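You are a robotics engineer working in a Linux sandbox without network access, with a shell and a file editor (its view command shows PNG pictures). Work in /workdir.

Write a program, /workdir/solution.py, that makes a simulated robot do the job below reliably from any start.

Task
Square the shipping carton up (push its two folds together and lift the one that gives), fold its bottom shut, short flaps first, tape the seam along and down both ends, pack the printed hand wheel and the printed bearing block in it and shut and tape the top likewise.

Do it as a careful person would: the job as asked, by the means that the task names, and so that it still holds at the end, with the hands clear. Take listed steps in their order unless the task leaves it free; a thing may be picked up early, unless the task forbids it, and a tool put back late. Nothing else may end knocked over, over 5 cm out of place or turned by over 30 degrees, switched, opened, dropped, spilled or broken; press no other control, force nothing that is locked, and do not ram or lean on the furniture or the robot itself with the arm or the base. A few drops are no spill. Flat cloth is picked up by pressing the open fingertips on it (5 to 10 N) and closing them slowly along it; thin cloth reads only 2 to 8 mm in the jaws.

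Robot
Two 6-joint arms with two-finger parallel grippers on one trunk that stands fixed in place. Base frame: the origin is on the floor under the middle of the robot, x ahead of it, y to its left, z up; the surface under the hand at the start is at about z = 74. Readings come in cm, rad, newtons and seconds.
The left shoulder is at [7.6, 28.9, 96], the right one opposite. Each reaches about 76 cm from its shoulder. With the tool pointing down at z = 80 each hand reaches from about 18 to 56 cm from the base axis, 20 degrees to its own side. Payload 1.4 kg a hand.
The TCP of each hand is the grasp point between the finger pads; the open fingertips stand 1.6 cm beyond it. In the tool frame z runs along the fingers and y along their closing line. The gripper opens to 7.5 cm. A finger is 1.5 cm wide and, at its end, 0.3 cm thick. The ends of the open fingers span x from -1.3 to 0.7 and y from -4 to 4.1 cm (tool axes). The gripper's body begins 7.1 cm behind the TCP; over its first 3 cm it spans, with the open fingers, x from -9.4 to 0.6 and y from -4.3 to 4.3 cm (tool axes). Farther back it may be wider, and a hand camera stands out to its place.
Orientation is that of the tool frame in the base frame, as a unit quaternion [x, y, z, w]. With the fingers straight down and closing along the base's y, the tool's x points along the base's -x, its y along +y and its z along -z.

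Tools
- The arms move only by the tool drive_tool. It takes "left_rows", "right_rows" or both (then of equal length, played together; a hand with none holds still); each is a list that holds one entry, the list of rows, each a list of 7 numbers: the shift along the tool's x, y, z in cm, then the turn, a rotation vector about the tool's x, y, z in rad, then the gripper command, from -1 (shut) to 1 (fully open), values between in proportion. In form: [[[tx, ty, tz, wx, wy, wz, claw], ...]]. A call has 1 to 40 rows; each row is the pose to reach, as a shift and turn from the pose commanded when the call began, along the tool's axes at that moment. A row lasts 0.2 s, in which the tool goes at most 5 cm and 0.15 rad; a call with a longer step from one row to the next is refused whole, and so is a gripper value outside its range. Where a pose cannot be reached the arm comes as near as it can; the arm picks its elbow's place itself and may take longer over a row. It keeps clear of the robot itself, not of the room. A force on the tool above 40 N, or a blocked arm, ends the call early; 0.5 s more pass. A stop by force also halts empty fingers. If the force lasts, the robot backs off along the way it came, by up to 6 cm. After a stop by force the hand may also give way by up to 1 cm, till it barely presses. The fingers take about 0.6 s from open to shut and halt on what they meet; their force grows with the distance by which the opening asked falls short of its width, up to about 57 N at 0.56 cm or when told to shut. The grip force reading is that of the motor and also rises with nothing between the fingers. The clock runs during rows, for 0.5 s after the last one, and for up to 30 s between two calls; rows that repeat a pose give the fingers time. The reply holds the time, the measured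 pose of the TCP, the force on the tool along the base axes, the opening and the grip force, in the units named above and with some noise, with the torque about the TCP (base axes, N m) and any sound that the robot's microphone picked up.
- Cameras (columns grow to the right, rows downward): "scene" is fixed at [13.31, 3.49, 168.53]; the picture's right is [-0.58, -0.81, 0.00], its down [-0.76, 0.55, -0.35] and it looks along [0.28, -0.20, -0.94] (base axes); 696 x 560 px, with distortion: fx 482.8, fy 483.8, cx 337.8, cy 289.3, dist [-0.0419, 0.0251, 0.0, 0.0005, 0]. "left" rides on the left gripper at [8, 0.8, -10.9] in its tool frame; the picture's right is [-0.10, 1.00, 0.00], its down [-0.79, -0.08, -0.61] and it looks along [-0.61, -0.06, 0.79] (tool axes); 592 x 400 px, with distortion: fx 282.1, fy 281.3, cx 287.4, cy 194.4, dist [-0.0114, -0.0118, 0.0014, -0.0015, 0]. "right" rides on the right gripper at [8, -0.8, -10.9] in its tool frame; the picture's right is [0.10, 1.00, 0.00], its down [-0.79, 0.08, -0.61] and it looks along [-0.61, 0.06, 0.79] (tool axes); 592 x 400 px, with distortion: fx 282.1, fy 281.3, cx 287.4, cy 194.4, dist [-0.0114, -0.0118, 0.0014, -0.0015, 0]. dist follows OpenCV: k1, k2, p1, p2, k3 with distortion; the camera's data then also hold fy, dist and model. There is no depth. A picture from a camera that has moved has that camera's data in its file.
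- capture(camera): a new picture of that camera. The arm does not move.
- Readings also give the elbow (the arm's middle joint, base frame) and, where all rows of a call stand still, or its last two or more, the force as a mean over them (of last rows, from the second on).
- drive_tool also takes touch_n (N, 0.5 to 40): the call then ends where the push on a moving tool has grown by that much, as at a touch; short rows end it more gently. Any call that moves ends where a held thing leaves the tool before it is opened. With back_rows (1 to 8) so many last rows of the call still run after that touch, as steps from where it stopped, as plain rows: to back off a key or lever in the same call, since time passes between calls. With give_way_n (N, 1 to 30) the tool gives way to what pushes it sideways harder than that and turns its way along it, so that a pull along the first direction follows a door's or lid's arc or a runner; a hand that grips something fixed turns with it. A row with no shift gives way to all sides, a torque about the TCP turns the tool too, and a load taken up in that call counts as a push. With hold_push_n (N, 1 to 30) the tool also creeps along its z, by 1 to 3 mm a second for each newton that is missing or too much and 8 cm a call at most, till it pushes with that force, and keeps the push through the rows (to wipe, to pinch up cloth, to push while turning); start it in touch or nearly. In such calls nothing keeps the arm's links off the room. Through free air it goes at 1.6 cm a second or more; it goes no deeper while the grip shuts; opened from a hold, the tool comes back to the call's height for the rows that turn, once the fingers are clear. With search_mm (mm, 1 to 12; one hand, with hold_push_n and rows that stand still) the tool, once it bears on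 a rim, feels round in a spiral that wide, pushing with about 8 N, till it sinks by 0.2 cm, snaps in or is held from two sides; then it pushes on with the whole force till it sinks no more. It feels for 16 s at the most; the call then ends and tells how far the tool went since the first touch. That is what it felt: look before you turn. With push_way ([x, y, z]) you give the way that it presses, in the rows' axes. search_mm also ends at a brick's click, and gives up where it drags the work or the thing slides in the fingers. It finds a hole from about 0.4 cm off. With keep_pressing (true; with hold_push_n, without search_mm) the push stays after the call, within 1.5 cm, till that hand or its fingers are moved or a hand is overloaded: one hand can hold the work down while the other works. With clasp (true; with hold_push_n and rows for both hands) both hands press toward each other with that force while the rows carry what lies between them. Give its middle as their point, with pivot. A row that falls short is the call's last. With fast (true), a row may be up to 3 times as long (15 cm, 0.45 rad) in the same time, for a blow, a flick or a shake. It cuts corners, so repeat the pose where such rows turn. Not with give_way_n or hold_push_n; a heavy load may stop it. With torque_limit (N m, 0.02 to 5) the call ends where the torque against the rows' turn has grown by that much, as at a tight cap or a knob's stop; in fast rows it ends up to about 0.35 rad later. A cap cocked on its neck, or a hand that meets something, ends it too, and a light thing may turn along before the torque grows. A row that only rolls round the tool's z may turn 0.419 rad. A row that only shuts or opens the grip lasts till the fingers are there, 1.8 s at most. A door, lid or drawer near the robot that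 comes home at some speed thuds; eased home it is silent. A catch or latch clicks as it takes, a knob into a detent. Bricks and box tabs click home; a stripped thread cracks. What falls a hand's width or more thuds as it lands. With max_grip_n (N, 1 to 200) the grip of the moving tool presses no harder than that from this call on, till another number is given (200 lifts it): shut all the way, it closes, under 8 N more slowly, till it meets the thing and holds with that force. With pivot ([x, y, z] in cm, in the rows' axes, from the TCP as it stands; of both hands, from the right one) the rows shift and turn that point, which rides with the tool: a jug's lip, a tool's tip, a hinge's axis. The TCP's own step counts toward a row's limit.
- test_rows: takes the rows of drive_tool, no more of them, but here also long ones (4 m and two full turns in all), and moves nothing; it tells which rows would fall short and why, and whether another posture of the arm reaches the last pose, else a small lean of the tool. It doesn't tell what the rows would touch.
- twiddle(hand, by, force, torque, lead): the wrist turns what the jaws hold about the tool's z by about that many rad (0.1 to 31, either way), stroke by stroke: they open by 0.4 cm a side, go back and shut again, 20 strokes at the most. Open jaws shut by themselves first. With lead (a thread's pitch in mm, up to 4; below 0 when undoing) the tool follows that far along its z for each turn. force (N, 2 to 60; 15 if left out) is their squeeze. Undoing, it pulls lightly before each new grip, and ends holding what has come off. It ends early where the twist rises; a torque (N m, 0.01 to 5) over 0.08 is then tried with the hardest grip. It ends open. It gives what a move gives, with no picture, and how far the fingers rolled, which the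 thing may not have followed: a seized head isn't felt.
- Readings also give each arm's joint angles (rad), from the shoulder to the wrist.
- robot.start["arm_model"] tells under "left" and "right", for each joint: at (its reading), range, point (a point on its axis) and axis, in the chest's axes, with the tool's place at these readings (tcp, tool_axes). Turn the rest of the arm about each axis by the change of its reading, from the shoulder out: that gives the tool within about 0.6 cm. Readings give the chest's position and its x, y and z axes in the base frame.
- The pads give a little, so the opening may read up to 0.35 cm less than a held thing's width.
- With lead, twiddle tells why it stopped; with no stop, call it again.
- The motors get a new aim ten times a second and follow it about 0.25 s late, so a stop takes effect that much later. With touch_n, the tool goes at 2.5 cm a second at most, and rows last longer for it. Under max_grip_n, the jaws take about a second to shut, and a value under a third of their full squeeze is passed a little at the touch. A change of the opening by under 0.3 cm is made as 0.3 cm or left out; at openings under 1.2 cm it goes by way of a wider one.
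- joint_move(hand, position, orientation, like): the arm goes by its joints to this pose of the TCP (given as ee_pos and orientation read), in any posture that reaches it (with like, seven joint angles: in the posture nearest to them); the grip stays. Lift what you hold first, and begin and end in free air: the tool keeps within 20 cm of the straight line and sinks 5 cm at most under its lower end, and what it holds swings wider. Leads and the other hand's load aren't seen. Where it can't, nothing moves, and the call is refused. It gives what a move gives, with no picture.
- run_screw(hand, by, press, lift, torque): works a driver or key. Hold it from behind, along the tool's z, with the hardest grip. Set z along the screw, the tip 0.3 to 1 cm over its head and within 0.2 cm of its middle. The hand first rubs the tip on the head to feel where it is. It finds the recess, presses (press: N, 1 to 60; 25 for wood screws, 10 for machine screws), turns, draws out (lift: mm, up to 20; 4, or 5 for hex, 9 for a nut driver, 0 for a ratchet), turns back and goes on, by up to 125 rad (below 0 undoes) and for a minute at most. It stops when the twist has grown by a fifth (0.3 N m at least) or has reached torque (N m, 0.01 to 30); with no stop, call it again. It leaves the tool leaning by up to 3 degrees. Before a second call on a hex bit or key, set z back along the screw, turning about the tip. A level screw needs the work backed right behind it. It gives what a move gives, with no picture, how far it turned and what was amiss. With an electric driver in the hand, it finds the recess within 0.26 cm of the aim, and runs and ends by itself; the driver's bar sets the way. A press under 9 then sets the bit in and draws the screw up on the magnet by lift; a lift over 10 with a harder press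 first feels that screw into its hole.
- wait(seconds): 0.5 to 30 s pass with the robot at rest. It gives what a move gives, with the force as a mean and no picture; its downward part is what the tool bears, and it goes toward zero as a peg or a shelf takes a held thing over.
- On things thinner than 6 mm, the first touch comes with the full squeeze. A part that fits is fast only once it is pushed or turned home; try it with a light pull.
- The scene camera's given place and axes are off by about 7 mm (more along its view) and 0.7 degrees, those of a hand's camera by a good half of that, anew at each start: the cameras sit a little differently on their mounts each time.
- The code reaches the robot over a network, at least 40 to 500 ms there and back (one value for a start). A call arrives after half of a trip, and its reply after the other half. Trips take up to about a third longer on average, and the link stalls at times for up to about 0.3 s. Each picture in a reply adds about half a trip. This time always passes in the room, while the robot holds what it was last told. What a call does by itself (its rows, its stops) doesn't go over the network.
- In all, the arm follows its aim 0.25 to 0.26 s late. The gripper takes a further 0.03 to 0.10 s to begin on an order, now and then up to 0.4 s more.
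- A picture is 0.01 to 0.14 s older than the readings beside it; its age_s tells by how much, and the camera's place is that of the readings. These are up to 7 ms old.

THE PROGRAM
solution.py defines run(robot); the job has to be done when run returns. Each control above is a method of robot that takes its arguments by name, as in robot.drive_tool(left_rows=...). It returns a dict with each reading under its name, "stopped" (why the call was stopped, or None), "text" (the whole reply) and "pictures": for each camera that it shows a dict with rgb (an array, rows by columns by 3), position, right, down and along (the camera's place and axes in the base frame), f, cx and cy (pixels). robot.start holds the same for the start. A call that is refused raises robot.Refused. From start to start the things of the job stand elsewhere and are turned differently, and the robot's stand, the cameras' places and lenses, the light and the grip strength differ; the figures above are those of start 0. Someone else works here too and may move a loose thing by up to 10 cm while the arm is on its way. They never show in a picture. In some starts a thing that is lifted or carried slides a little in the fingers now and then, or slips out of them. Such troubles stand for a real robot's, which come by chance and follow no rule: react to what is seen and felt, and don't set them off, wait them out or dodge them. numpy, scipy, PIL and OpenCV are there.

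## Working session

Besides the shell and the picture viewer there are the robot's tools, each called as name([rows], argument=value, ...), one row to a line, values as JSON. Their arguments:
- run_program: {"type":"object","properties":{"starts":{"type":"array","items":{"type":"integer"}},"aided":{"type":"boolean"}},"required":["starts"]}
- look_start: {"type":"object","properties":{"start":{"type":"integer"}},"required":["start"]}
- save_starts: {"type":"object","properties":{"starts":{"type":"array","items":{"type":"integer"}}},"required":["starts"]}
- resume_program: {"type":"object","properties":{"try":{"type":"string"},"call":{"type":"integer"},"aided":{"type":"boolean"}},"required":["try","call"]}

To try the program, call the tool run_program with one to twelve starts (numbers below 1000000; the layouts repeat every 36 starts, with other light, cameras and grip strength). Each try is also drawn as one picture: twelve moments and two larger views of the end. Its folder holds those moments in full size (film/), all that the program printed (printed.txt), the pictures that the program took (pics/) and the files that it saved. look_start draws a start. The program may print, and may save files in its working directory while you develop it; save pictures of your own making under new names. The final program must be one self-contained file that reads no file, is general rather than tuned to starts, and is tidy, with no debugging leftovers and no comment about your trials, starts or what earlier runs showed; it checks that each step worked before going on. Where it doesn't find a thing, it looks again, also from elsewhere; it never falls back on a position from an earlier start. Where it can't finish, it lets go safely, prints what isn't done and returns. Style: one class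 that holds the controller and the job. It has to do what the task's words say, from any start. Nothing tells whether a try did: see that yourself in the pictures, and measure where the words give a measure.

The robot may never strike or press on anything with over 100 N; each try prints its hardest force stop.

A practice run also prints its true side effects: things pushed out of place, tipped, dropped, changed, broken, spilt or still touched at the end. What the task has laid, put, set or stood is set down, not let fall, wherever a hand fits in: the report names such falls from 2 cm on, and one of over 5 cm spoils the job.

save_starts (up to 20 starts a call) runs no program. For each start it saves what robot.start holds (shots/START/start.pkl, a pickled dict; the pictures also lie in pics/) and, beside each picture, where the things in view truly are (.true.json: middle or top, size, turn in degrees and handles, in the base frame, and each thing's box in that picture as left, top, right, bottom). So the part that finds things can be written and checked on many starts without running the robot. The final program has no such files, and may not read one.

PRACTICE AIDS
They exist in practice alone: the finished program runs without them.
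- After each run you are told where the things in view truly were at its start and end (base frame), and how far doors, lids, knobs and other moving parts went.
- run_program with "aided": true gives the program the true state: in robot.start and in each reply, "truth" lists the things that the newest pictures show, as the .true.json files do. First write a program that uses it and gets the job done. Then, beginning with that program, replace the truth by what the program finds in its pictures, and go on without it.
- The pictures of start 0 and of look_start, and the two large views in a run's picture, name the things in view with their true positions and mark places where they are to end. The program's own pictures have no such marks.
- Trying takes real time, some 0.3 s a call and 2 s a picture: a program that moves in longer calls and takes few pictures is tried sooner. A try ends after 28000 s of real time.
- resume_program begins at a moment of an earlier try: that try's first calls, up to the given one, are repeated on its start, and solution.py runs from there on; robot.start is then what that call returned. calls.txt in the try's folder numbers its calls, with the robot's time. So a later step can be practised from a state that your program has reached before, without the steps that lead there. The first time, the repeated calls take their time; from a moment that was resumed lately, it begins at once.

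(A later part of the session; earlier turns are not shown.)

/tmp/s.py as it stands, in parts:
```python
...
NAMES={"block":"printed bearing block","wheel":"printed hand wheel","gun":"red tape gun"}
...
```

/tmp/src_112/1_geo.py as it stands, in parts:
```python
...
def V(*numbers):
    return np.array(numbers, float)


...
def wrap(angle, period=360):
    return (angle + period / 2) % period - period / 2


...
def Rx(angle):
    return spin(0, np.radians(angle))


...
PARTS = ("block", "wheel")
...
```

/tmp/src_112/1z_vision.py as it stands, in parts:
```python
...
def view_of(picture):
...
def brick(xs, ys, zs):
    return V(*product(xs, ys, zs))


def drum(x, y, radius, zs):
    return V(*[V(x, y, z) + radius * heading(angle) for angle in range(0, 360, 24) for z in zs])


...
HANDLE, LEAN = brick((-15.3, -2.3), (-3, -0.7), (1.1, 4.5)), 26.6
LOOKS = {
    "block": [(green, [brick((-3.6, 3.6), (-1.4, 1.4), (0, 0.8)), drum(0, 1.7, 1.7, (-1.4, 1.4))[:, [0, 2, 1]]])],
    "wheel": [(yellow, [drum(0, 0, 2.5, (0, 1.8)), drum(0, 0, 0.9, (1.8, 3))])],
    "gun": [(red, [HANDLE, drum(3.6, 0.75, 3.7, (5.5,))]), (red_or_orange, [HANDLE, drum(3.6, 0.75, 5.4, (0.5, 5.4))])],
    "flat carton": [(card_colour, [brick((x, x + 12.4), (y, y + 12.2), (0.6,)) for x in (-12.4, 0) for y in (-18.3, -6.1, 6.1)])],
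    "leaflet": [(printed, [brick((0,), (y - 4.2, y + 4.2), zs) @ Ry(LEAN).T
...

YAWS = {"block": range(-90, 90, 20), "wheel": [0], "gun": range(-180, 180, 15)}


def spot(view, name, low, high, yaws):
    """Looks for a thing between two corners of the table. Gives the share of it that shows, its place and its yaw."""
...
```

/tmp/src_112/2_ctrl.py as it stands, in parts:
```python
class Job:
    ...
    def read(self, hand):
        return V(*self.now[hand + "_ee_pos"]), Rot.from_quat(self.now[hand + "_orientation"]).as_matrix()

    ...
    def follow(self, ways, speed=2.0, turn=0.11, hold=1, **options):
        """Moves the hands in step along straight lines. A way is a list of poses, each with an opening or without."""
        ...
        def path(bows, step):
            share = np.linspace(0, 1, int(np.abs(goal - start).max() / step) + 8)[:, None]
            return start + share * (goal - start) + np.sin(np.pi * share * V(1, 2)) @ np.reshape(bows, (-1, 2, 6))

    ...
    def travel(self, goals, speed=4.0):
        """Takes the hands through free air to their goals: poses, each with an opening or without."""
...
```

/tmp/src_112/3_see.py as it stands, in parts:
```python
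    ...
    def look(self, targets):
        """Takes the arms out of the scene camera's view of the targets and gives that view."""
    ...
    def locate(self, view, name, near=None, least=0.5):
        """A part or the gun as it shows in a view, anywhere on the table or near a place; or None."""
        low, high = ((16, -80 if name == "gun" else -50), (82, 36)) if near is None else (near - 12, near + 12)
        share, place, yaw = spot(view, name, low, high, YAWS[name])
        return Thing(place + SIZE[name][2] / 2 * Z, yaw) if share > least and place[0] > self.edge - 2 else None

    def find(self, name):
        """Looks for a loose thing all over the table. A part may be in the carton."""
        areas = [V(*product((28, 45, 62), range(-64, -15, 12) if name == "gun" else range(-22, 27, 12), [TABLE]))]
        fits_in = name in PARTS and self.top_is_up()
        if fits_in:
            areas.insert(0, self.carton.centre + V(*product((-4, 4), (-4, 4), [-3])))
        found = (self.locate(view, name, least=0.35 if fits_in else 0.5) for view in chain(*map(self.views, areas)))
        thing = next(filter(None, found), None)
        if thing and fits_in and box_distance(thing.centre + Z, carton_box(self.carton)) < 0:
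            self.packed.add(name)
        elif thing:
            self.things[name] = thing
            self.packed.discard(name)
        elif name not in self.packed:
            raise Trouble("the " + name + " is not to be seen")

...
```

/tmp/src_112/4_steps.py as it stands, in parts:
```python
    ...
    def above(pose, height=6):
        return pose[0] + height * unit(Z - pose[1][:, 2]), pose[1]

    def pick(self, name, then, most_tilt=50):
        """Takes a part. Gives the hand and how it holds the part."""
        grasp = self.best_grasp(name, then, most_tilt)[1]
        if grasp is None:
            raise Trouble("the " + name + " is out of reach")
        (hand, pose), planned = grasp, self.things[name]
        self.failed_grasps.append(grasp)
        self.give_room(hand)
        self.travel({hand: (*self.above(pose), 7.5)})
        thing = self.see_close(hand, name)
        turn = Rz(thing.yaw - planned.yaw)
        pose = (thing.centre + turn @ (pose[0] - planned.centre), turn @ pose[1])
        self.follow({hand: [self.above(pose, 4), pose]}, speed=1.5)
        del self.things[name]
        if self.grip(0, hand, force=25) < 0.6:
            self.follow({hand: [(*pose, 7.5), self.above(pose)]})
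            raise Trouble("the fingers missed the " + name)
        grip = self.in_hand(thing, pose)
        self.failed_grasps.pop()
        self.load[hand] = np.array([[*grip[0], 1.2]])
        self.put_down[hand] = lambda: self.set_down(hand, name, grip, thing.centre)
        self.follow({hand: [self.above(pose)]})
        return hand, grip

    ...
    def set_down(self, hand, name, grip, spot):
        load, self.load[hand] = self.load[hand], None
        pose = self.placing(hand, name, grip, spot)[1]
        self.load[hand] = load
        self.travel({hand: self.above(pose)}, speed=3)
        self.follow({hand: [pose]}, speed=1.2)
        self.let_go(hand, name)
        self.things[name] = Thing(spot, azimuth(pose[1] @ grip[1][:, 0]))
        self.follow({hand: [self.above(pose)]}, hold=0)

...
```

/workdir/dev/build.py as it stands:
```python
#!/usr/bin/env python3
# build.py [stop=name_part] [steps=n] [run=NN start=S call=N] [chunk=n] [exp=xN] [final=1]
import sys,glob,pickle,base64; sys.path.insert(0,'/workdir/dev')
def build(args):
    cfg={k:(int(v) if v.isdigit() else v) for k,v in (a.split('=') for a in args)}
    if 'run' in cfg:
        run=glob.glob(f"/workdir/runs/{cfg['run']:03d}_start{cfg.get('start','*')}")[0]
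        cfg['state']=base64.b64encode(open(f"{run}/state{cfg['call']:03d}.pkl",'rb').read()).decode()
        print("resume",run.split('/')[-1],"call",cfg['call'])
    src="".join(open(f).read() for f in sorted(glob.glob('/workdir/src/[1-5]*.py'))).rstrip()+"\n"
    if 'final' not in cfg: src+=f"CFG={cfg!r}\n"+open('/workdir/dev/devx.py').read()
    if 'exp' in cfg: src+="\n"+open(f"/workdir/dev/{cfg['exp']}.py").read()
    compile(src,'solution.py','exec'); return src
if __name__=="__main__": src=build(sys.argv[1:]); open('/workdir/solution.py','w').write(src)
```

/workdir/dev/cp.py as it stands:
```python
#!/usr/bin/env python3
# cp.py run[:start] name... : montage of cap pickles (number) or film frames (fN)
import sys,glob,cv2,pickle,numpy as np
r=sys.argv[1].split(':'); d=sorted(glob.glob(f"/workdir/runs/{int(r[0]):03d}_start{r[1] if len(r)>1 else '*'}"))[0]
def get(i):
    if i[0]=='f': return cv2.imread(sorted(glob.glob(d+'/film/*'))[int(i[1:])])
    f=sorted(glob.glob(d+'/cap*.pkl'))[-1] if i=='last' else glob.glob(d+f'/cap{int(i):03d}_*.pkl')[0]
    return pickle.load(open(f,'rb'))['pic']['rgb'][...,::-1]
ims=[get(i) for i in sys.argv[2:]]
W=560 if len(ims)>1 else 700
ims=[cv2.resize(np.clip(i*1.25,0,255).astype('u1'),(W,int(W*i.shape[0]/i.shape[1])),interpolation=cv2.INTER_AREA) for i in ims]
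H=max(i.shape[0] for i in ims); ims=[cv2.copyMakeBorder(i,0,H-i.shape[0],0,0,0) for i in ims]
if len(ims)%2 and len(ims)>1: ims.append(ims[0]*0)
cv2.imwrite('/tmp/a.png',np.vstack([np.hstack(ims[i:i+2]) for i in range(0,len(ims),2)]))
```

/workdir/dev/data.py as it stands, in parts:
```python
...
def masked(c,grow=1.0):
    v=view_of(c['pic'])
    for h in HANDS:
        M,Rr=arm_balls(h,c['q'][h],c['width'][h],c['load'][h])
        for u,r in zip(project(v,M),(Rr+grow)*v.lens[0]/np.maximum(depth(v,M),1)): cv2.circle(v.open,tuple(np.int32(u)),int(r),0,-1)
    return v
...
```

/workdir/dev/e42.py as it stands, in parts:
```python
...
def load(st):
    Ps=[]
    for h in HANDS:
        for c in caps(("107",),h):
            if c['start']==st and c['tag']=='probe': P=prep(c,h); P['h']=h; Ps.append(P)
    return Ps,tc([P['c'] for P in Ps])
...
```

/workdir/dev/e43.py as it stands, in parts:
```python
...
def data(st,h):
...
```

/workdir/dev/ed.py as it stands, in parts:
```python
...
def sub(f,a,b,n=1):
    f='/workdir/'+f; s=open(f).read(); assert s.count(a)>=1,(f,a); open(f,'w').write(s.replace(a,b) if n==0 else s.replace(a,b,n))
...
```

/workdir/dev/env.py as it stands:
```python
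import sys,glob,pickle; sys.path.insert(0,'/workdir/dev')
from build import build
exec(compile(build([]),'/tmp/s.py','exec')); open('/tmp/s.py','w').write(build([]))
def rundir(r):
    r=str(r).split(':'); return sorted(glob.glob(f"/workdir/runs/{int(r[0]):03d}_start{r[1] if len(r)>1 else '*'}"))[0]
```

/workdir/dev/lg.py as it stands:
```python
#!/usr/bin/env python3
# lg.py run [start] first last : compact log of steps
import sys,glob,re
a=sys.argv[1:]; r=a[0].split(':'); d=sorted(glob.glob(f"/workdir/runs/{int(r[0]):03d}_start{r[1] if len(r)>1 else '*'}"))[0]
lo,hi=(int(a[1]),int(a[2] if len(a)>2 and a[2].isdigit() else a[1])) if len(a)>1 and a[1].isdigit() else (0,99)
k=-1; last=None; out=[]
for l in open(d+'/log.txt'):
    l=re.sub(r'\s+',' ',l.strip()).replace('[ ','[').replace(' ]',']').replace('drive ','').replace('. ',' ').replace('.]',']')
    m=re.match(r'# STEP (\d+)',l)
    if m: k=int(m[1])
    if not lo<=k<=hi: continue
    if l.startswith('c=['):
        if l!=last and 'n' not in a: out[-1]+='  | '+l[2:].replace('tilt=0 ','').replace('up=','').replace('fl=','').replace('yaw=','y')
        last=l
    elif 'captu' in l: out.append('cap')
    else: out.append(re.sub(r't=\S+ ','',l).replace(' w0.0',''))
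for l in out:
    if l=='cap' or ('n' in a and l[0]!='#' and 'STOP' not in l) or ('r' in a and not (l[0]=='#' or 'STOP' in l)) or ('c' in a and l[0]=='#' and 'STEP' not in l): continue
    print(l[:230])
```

View /tmp/a.png

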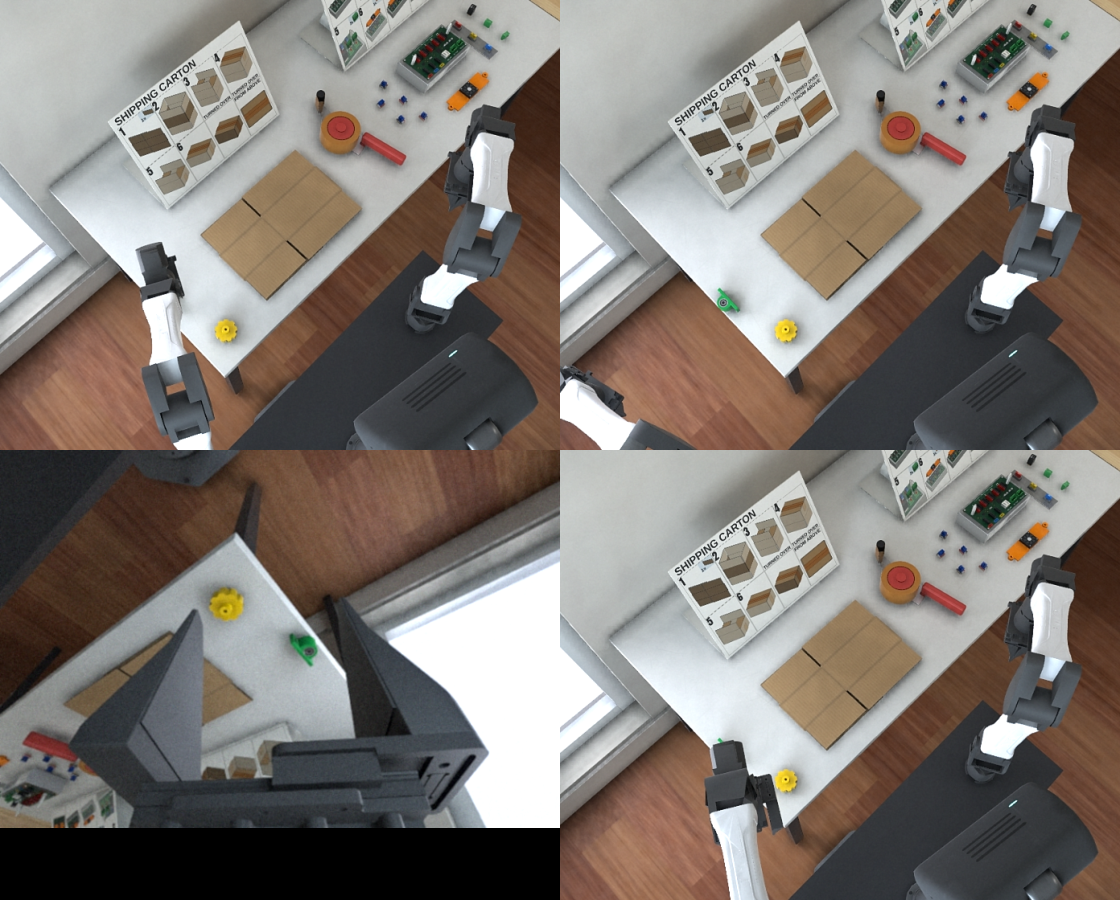

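```bash
cd /workdir && cat > dev/e62.py <<'EOF'
exec(open('/workdir/dev/data.py').read())
up=LOOKS['block'][0][1]
LOOKS['side']=[(green,[(b-1.7*Z)@Rx(90).T+1.4*Z for b in up])]
for run,ns in (('112:142',(24,27,36,39,54,59,62)),):
  for n in ns:
    c=pickle.load(open(glob.glob(rundir(run)+f'/cap{n:03d}_*')[0],'rb')); v=masked(c) if 'scene' in glob.glob(rundir(run)+f'/cap{n:03d}_*')[0] else view_of(c['pic'])
    out=[]
    for name,yaws in (('block',YAWS['block']),('side',range(-180,180,20))):
        s,p,y=spot(v,name,(16,-50),(82,36),yaws); out+= [name,round(s,2),p[:2].round(1),round(y)]
    t=c['truth'].get(NAMES['block']); print(n,*out,t and (t['centre'],t['yaw']))
EOF
python3 dev/e62.py; python3 dev/lg.py 112:144 14 14 | head -16;  python3 dev/lg.py 112:141 20 20 r | tail -14;  python3 dev/lg.py 112:140 18 20 r | head -14
```

```text
24 block 0.92 [55.3 -3.9] -33 side 0.73 [55.1 -3.3] 147 ([55.1, -5.3, 75.7], -33.0)
27 block 0.88 [54.4 -5. ] -32 side 0.59 [54.2 -4.5] 141 ([55.1, -5.3, 75.7], -33.0)
36 block 0.26 [53.5  9.5] -1 side 0.67 [53.2  9.9] -181 ([52.8, 8.5, 75.4], -1.0)
39 block 0.33 [50.9  9. ] -175 side 0.62 [50.   9.4] -179 ([52.8, 8.5, 75.4], -1.0)
54 block 0.33 [51.2  8.6] -135 side 0.3 [51.4  8.2] 40 ([52.8, 8.5, 75.4], -1.0)
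59 block 0.26 [53.6  9.5] -1 side 0.66 [53.3  9.9] -181 ([52.8, 8.5, 75.4], -1.0)
62 block 0.34 [50.9  8.9] -180 side 0.61 [50.   9.4] -178 ([52.8, 8.5, 75.4], -1.0)
# STEP 14 pack the wheel call 283
[284] l7 [29.9 6.9 82.7] F[-0.7 0.3 -1.5] w7.5  | [39 -6.9 79] +t y-1 sh=89 90 92 90 94|-1 -0 1 -1
# CLOSE wheel [30.2 6.8 75.5] 0 [0.2 -0.3 0]
[286] l6 [29.9 6.7 76.8] F[0.6 0.6 1.5] w7.5  | [39 -7 79] +t y-1 sh=89 90 92 90 94|-1 -0 1 -1
[287] l5 [29.8 6.8 76.7] F[0.9 -0.9 -0.2]
[288] l5 [29.9 6.8 82.7] F[0.5 1.3 -1.2] w7.48
# T14 pack the wheel @288: the fingers missed the wheel pack
# LOOSE
[289] wait t=820.3
[290] l1 [29.9 6.8 82.7] F[1.3 -0.1 -0.2] w7.48
[291] l16 [29.8 6.8 99.7] F[-1.5 2.5 0.4] w7.48  | [39 -7 79] +t y-1 sh=89 90 - 90 94|-1 -0 1 -1
[292] l6 [36.5 21.6 97.9] F[2.4 -0.7 -0.1] w7.48  | [39 -7 79] +t y-1 sh=89 - - 90 -|-1 -0 1 -1
# SEEN c=[39.6 -7.6 79] up=+t yaw=-0 tilsh=89 fl=90 90 90 90|-0 0 -3 -4 mis0.07 ERR [0.6 -0.6] 1 sh0
# TEXT right hand out of reach, approached as far as the arm can: row 1 (row 1: the arm would meet the robot's body; short by 0.7 cm and 0.0 rad)
# ROLL [-14.1 0 -3] 36 [0 0 0] read [-15.4 0 -2.3] true~ [-15.4 0.6 -2.5] off [-1.4 0 -0.4]
# ROLL [-12.9 0 -3] 36 [2.5 0 0] read [-12.6 -1.5 -4.3] true~ [-12.8 -0.9 -4.4] off [-1.4 0 -0.4]
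# ROLL [-11.4 0 -3] 36 [2.5 0 0] read [-12.8 0.4 -4.4] true~ [-12.8 0.9 -4.4] off [-1.4 0 -0.4]
# FEEL [0.1 0 -0.4]
# ROLL [-12.9 0 -2.6] 36 [4.2 0 -0.5] read [-13 0.4 -4] true~ [-12.9 0.6 -4] off [0.1 0 -0.4] RIP
# ROLL [-12.9 0 -1.2] 36 [4.2 0 -0.5] read [-12.9 -0.1 -2] true~ [-12.9 0 -2] off [0.1 0 -0.4]
# ROLL [-12.9 0 -2.6] 36 [4.2 0 -0.5] read [-12.9 0.2 -2.5] true~ [-12.9 0.4 -2.5] off [0.1 0 -0.4] RIP
# ROLL [-12.9 0 -4] 36 [4.2 0 -0.5] read [-13 0.1 -4.3] true~ [-12.8 0.3 -4.3] off [0.1 0 -0.4]
# ROLL [-12.9 0 -5.2] 36 [4.2 0 -0.5] read [-13 0.2 -5.5] true~ [-12.8 0.3 -5.5] off [0.1 0 -0.4] RIPRIP SNAP
# TEXT right hand out of reach, approached as far as the arm can: row 10 (row 10: the arm would meet the other arm; short by 1.7 cm and 0.035 rad)  | [38.5 -9.4 79] +t y-42 sh=90 90 - - -|90 - 91 93
# T20 tape the top @434: the right arm was held back tape>leave_seam
# LOOSE
# SEEN c=[38.5 -9.4 79] up=+t yaw=-42 tilsh=88 fl=90 90 90 90|92 96 86 76 mis0.10 ERR [-0.1 -0.1] 1 sh-2
# STEP 18 tape the top call 343
# T18 tape the top @346: the gun was moved tape>take_gun>see_close
# LOOSE
# SEEN c=[44.7 -0.9 79] up=+t yaw=166 tilsh=87 fl=90 90 90 90|48 93 56 88 mis0.03 gun[-14.1 -9.9]
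# STEP 19 tape the top call 348
# T19 tape the top @350: the gun was moved tape>take_gun>see_close
# LOOSE
# SEEN c=[44.7 -0.9 79] up=+t yaw=166 tilsh=87 fl=90 90 90 90|48 93 56 88 mis0.02
# STEP 20 tape the top call 352
# CLOSE gun [39.7 -46.4 76.9] 25 [-0 0.7 0]
# ROLL [7.5 -6 3.2] 86 [0 0 0] read [7.8 -5.8 3.6] true~ [6.9 -5.8 4.1] off [0 0 0]
# ROLL [7.5 -6 1.2] 86 [-0 -0 -3.5] read [7.1 -6.3 0.7] true~ [6.2 -6.4 1.2] off [0 0 0]
# FEEL [0 0 -0.5]
# ROLL [14.9 0 -3] 88 [0 0 0] read [15 0.1 -3.8] true~ [14 0.1 -3.3] off [0 0 -0.5]
```

```bash
cd /workdir && ls runs/112_start144 | grep cap2[89] | tr '\n' ' '; python3 - <<'EOF'
import pickle,glob
for f in sorted(glob.glob('/workdir/runs/112_start144/cap2[89]*')):
    t=pickle.load(open(f,'rb'))['truth'].get('printed hand wheel'); print(f[-16:],t and (t['centre'],t['yaw']))
EOF
python3 dev/lg.py 112:144 14 15 | tail -22 | cut -c1-100; python3 dev/cp.py 112:144 285 $(ls runs/112_start144 | grep "cap29.*left\|cap29.*right" | head -1 | cut -c4-6)
```

```text
cap282_scene.pkl cap283_scene.pkl cap285_left.pkl cap293_scene.pkl cap294_scene.pkl cap297_right.pkl cap282_scene.pkl ([30.0, 7.1, 75.5], -163.0)
cap283_scene.pkl ([30.0, 7.1, 75.5], -163.0)
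/cap285_left.pkl ([30.0, 7.1, 75.5], -163.0)
cap293_scene.pkl ([37.3, 9.5, 75.5], -164.0)
cap294_scene.pkl ([37.3, 9.5, 75.5], -164.0)
cap297_right.pkl ([37.3, 9.5, 75.5], -164.0)
[287] l5 [29.8 6.8 76.7] F[0.9 -0.9 -0.2]
[288] l5 [29.9 6.8 82.7] F[0.5 1.3 -1.2] w7.48
# T14 pack the wheel @288: the fingers missed the wheel pack
# LOOSE
[289] wait t=820.3
[290] l1 [29.9 6.8 82.7] F[1.3 -0.1 -0.2] w7.48
[291] l16 [29.8 6.8 99.7] F[-1.5 2.5 0.4] w7.48  | [39 -7 79] +t y-1 sh=89 90 - 90 94|-1 -0 1 -1
[292] l6 [36.5 21.6 97.9] F[2.4 -0.7 -0.1] w7.48  | [39 -7 79] +t y-1 sh=89 - - 90 -|-1 -0 1 -1
# SEEN c=[39.6 -7.6 79] up=+t yaw=-0 tilsh=89 fl=90 90 90 90|-0 0 -3 -4 mis0.07 ERR [0.6 -0.6] 1 sh0
# STEP 15 pack the wheel call 294
[295] l9 [30.4 48.4 96.9] F[1.9 1.1 1.2] w7.48  | [39 -7 79] +t y-1 sh=89 90 - - -|-1 - - -1
[296] r26 [37.5 9.9 82.9] F[-3.2 -4.3 -0.9] w7.48  | [39 -7 79] +t y-1 sh=89 90 92 90 94|-1 -0 1 -1
# CLOSE wheel [37.3 10.5 75.5] 0 [-0 1 0]
[298] r6 [37.2 10.9 77] F[1.3 0.8 0.7] w7.48
[299] r5 [37.3 11 76.9] F[2.2 4.3 1.8] w5.0
[300] r5 [37.2 11 82.6] F[-3.8 -6.7 0.1] w5.0
[301] r32 [39.3 -7.4 96.1] F[2 1.1 0.6] w5.0
[302] r17 [39.4 -5.2 78.3] F[-0.1 0.7 0.1] w5.0
[303] r5 [39.5 -5.2 78.3] F[-2.5 -0.1 0.5] w6.59
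[304] r10 [39.3 -7.3 96.1] F[-0.4 -1.3 -0.9] w6.59
[305] r5 [37.1 -21.8 98] F[-1.6 -0.5 -0.9] w6.59
# SEEN c=[39.7 -7.7 79] up=+t yaw=-0 tilsh=90 fl=90 90 90 90|1 2 -2 -4 mis0.09 ERR [0.8 -0.6] 1 sh1
```

View /tmp/a.png

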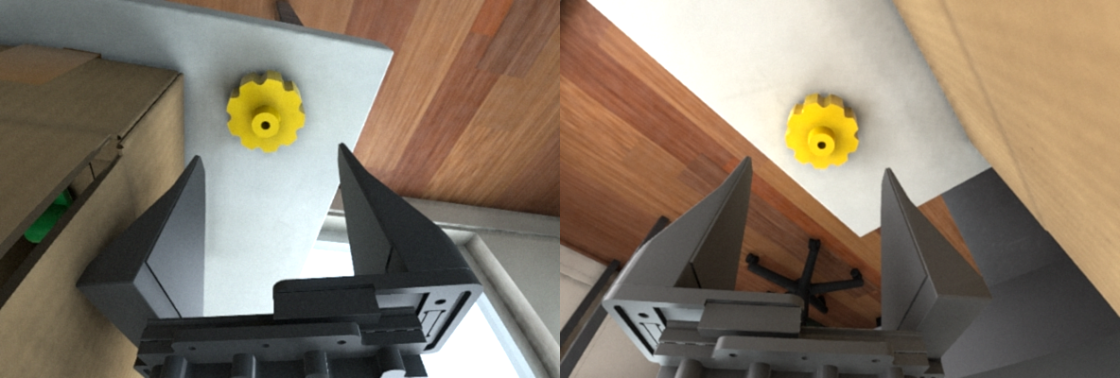

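```bash
cd /workdir && python3 - <<'EOF'
import sys; sys.path.insert(0,'dev')
from ed import *
f='src/1z_vision.py'
sub(f,'''LOOKS = {
    "block": [(green, [brick((-3.6, 3.6), (-1.4, 1.4), (0, 0.8)), drum(0, 1.7, 1.7, (-1.4, 1.4))[:, [0, 2, 1]]])],
''','''BLOCK = [brick((-3.6, 3.6), (-1.4, 1.4), (0, 0.8)), drum(0, 1.7, 1.7, (-1.4, 1.4))[:, [0, 2, 1]]]
LOOKS = {
    "block": [(green, BLOCK)],
    "block on its side": [(green, [body @ Rx(90).T + V(0, 1.7, 1.4) for body in BLOCK])],
''')
sub(f,'''
YAWS = {"block": range(-90, 90, 20), "wheel": [0], "gun": range(-180, 180, 15)}''','''YAWS = {"block": range(-90, 90, 20), "block on its side": range(-180, 180, 20), "wheel": [0], "gun": range(-180, 180, 15)}''')
f='src/3_see.py'
sub(f,'''        share, place, yaw = spot(view, name, low, high, YAWS[name])
''','''        share, place, yaw = max((spot(view, look, low, high, YAWS[look]) for look in YAWS if look.startswith(name)),
                                key=lambda found: found[0])
''')
sub(f,"least=0.35 if fits_in else 0.5","least=0.35 if name in PARTS else 0.5")
f='src/4_steps.py'
sub(f,'''        self.put_down[hand] = lambda: self.set_down(hand, name, grip, thing.centre)
        self.follow({hand: [self.above(pose)]})''','''        self.put_down[hand] = lambda: self.set_down(hand, name, grip, thing.centre)
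        self.follow({hand: [self.above(pose, 3.2)]})''')
sub(f,"self.travel({hand: self.above(pose)}, speed=3)","self.travel({hand: self.above(pose, 3.2)}, speed=2)")
EOF
cat > dev/e63.py <<'EOF'
exec(open('/workdir/dev/data.py').read())
# how often does the side look win for an upright block, and what is the error then
n=0;bad=[];errs=[]
for d in sorted(glob.glob('/workdir/runs/11[12]_start*')):
  for f in sorted(glob.glob(d+'/cap*.pkl'))[:14]:
    c=pickle.load(open(f,'rb')); t=c['truth'].get(NAMES['block'])
    if not t or c['k']<1 and 'scene' not in f or t['centre'][2]<75.6 or t['centre'][2]>75.8: continue
    if 'scene' in f and n%3: n+=1; continue
    v=masked(c) if 'scene' in f else view_of(c['pic']); n+=1; p=V(*t['centre'])
    a,b=(spot(v,k,p-12,p+12,YAWS[k]) for k in ('block','block on its side'))
    if b[0]>a[0] and b[0]>0.3: bad.append((f[-28:],round(a[0],2),round(b[0],2),(b[1]-a[1])[:2].round(1),round(wrap(b[2]-a[2],180))))
    errs.append(a[0]-b[0])
print(len(errs),np.percentile(errs,[0,10,50]).round(2).tolist()); [print(*b) for b in bad]
EOF
timeout 550 python3 dev/e63.py
```

```text
92 [-0.09, 0.01, 0.13]
112_start148/cap036_left.pkl 0.57 0.65 [ 0.4 -0.3] 36
```

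```bash
cd /workdir && python3 - <<'EOF'
import sys; sys.path.insert(0,'dev')
from ed import *
f='src/3_see.py'
sub(f,'''        share, place, yaw = max((spot(view, look, low, high, YAWS[look]) for look in YAWS if look.startswith(name)),
                                key=lambda found: found[0])
''','''        found = spot(view, name, low, high, YAWS[name])
        if name == "block" and found[0] < 0.48:
            found = max(found, spot(view, "block on its side", low, high, range(-180, 180, 20)), key=lambda option: option[0])
        share, place, yaw = found
''')
sub('src/1z_vision.py',''' "block on its side": range(-180, 180, 20), "wheel"''',''' "wheel"''')
EOF
python3 dev/build.py run=112 start=142 call=31 stop=fold_the_long_top; ls runs/112_start142 | grep state
```

```text
resume 112_start142 call 31
state000.pkl
state025.pkl
state031.pkl
state055.pkl
state077.pkl
state099.pkl
```

resume_program(try="112_start142", call=31, aided=true)

```text
start 142: the program ran to its end; ended at 889 s after 293 calls; force stops 0; side effects: none; picture: runs/113_start142/film.png
truly, at the start (base frame, cm): shipping carton middle [48.2, -20.5, 74.2], turned -90.0 degrees; printed hand wheel middle [37.2, 2.3, 75.5], turned 176.0 degrees; shipping carton inside top [44.0, -20.5, 81.8], turned -90.0 degrees; printed bearing block middle [55.1, -5.3, 75.7], turned -33.0 degrees; shipping carton back bottom flap middle [39.6, -35.5, 75.1], turned to 0.0 degrees (shut 90.0, open 0.0); shipping carton front bottom flap middle [39.6, -20.5, 74.2], turned to 0.0 degrees (shut 90.0, open 0.0); shipping carton back wall middle [48.2, -35.5, 75.1], turned to 178.0 degrees (shut 90.0, open 0.0); shipping carton left bottom flap middle [40.0, -17.5, 74.8], turned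 to 0.0 degrees (shut 90.0, open 0.0); shipping carton left wall middle [48.2, -17.5, 74.8], turned to 2.0 degrees (shut 90.0, open 0.0); shipping carton back top flap middle [56.8, -35.5, 75.1], turned to 0.0 degrees (shut 90.0, open 0.0); shipping carton front top flap middle [56.8, -20.5, 74.2], turned to 0.0 degrees (shut 90.0, open 0.0); shipping carton left top flap middle [56.4, -17.5, 74.8], turned to 0.0 degrees (shut 90.0, open 0.0); red tape gun middle [51.6, -59.1, 76.9], turned 10.0 degrees
truly, at the end (base frame, cm): shipping carton middle [48.7, 6.7, 79.0], turned -13.0 degrees; printed hand wheel middle [46.7, -3.6, 75.9], turned -59.0 degrees; shipping carton inside top [46.9, -0.8, 74.8], turned -13.0 degrees; printed bearing block middle [44.5, 3.5, 76.1], turned 157.0 degrees; shipping carton front top flap middle [48.7, 6.7, 87.6], turned to 0.1 degrees (shut 90.0, open 0.0); shipping carton left top flap middle [40.3, 0.8, 83.8], turned to 84.4 degrees (shut 90.0, open 0.0); shipping carton left wall middle [36.6, 1.6, 79.0], turned to 88.8 degrees (shut 90.0, open 0.0); red tape gun middle [45.6, -57.7, 76.9], turned 20.0 degrees; shipping carton left bottom flap middle [40.4, 0.8, 74.6], turned to 89.9 degrees (shut 90.0, open 0.0); shipping carton front bottom flap middle [47.8, 2.9, 74.2], turned to 90.2 degrees (shut 90.0, open 0.0); shipping carton right top flap middle [53.7, -2.5, 83.6], turned to 87.5 degrees (shut 90.0, open 0.0); shipping carton back top flap middle [45.4, -8.4, 87.6], turned to -0.7 degrees (shut 90.0, open 0.0); shipping carton back wall middle [45.4, -8.4, 79.0], turned to 91.2 degrees (shut 90.0, open 0.0); shipping carton back bottom flap middle [46.3, -4.6, 74.2], turned to 90.2 degrees (shut 90.0, open 0.0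); shipping carton right wall middle [57.4, -3.3, 79.0], turned to 88.8 degrees (shut 90.0, open 0.0); shipping carton right bottom flap middle [53.7, -2.5, 74.6], turned to 91.1 degrees (shut 90.0, open 0.0)
truly, parts that move: shipping carton back bottom flap turns from 90 (shut) to 0 (open) degrees: 0 at the start, -6 to 90.7 on the way, 90.2 at the end; shipping carton front bottom flap turns from 90 (shut) to 0 (open) degrees: 0 at the start, -0.4 to 90.6 on the way, 90.2 at the end; shipping carton back wall turns from 90 (shut) to 0 (open) degrees: 178 at the start, 45 to 178 on the way, 91.2 at the end; shipping carton left bottom flap turns from 90 (shut) to 0 (open) degrees: 0 at the start, -0.9 to 157.6 on the way, 89.9 at the end; shipping carton left wall turns from 90 (shut) to 0 (open) degrees: 2 at the start, 2 to 135 on the way, 88.8 at the end; shipping carton back top flap turns from 90 (shut) to 0 (open) degrees: 0 at the start, -0.7 to 2.8 on the way, -0.7 at the end; shipping carton front top flap turns from 90 (shut) to 0 (open) degrees: 0 at the start, -0.7 to 3.5 on the way, 0.1 at the end; shipping carton left top flap turns from 90 (shut) to 0 (open) degrees: 0 at the start, -7.4 to 139.5 on the way, 84.4 at the end
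END fold the long top flaps calls 324 t 889 err [-0.   0.3]
Done: the carton is packed and taped.
```

```bash
cd /workdir && python3 dev/build.py && cp -r src /tmp/src_114 && wc -l solution.py
```

```text
2148 solution.py
```

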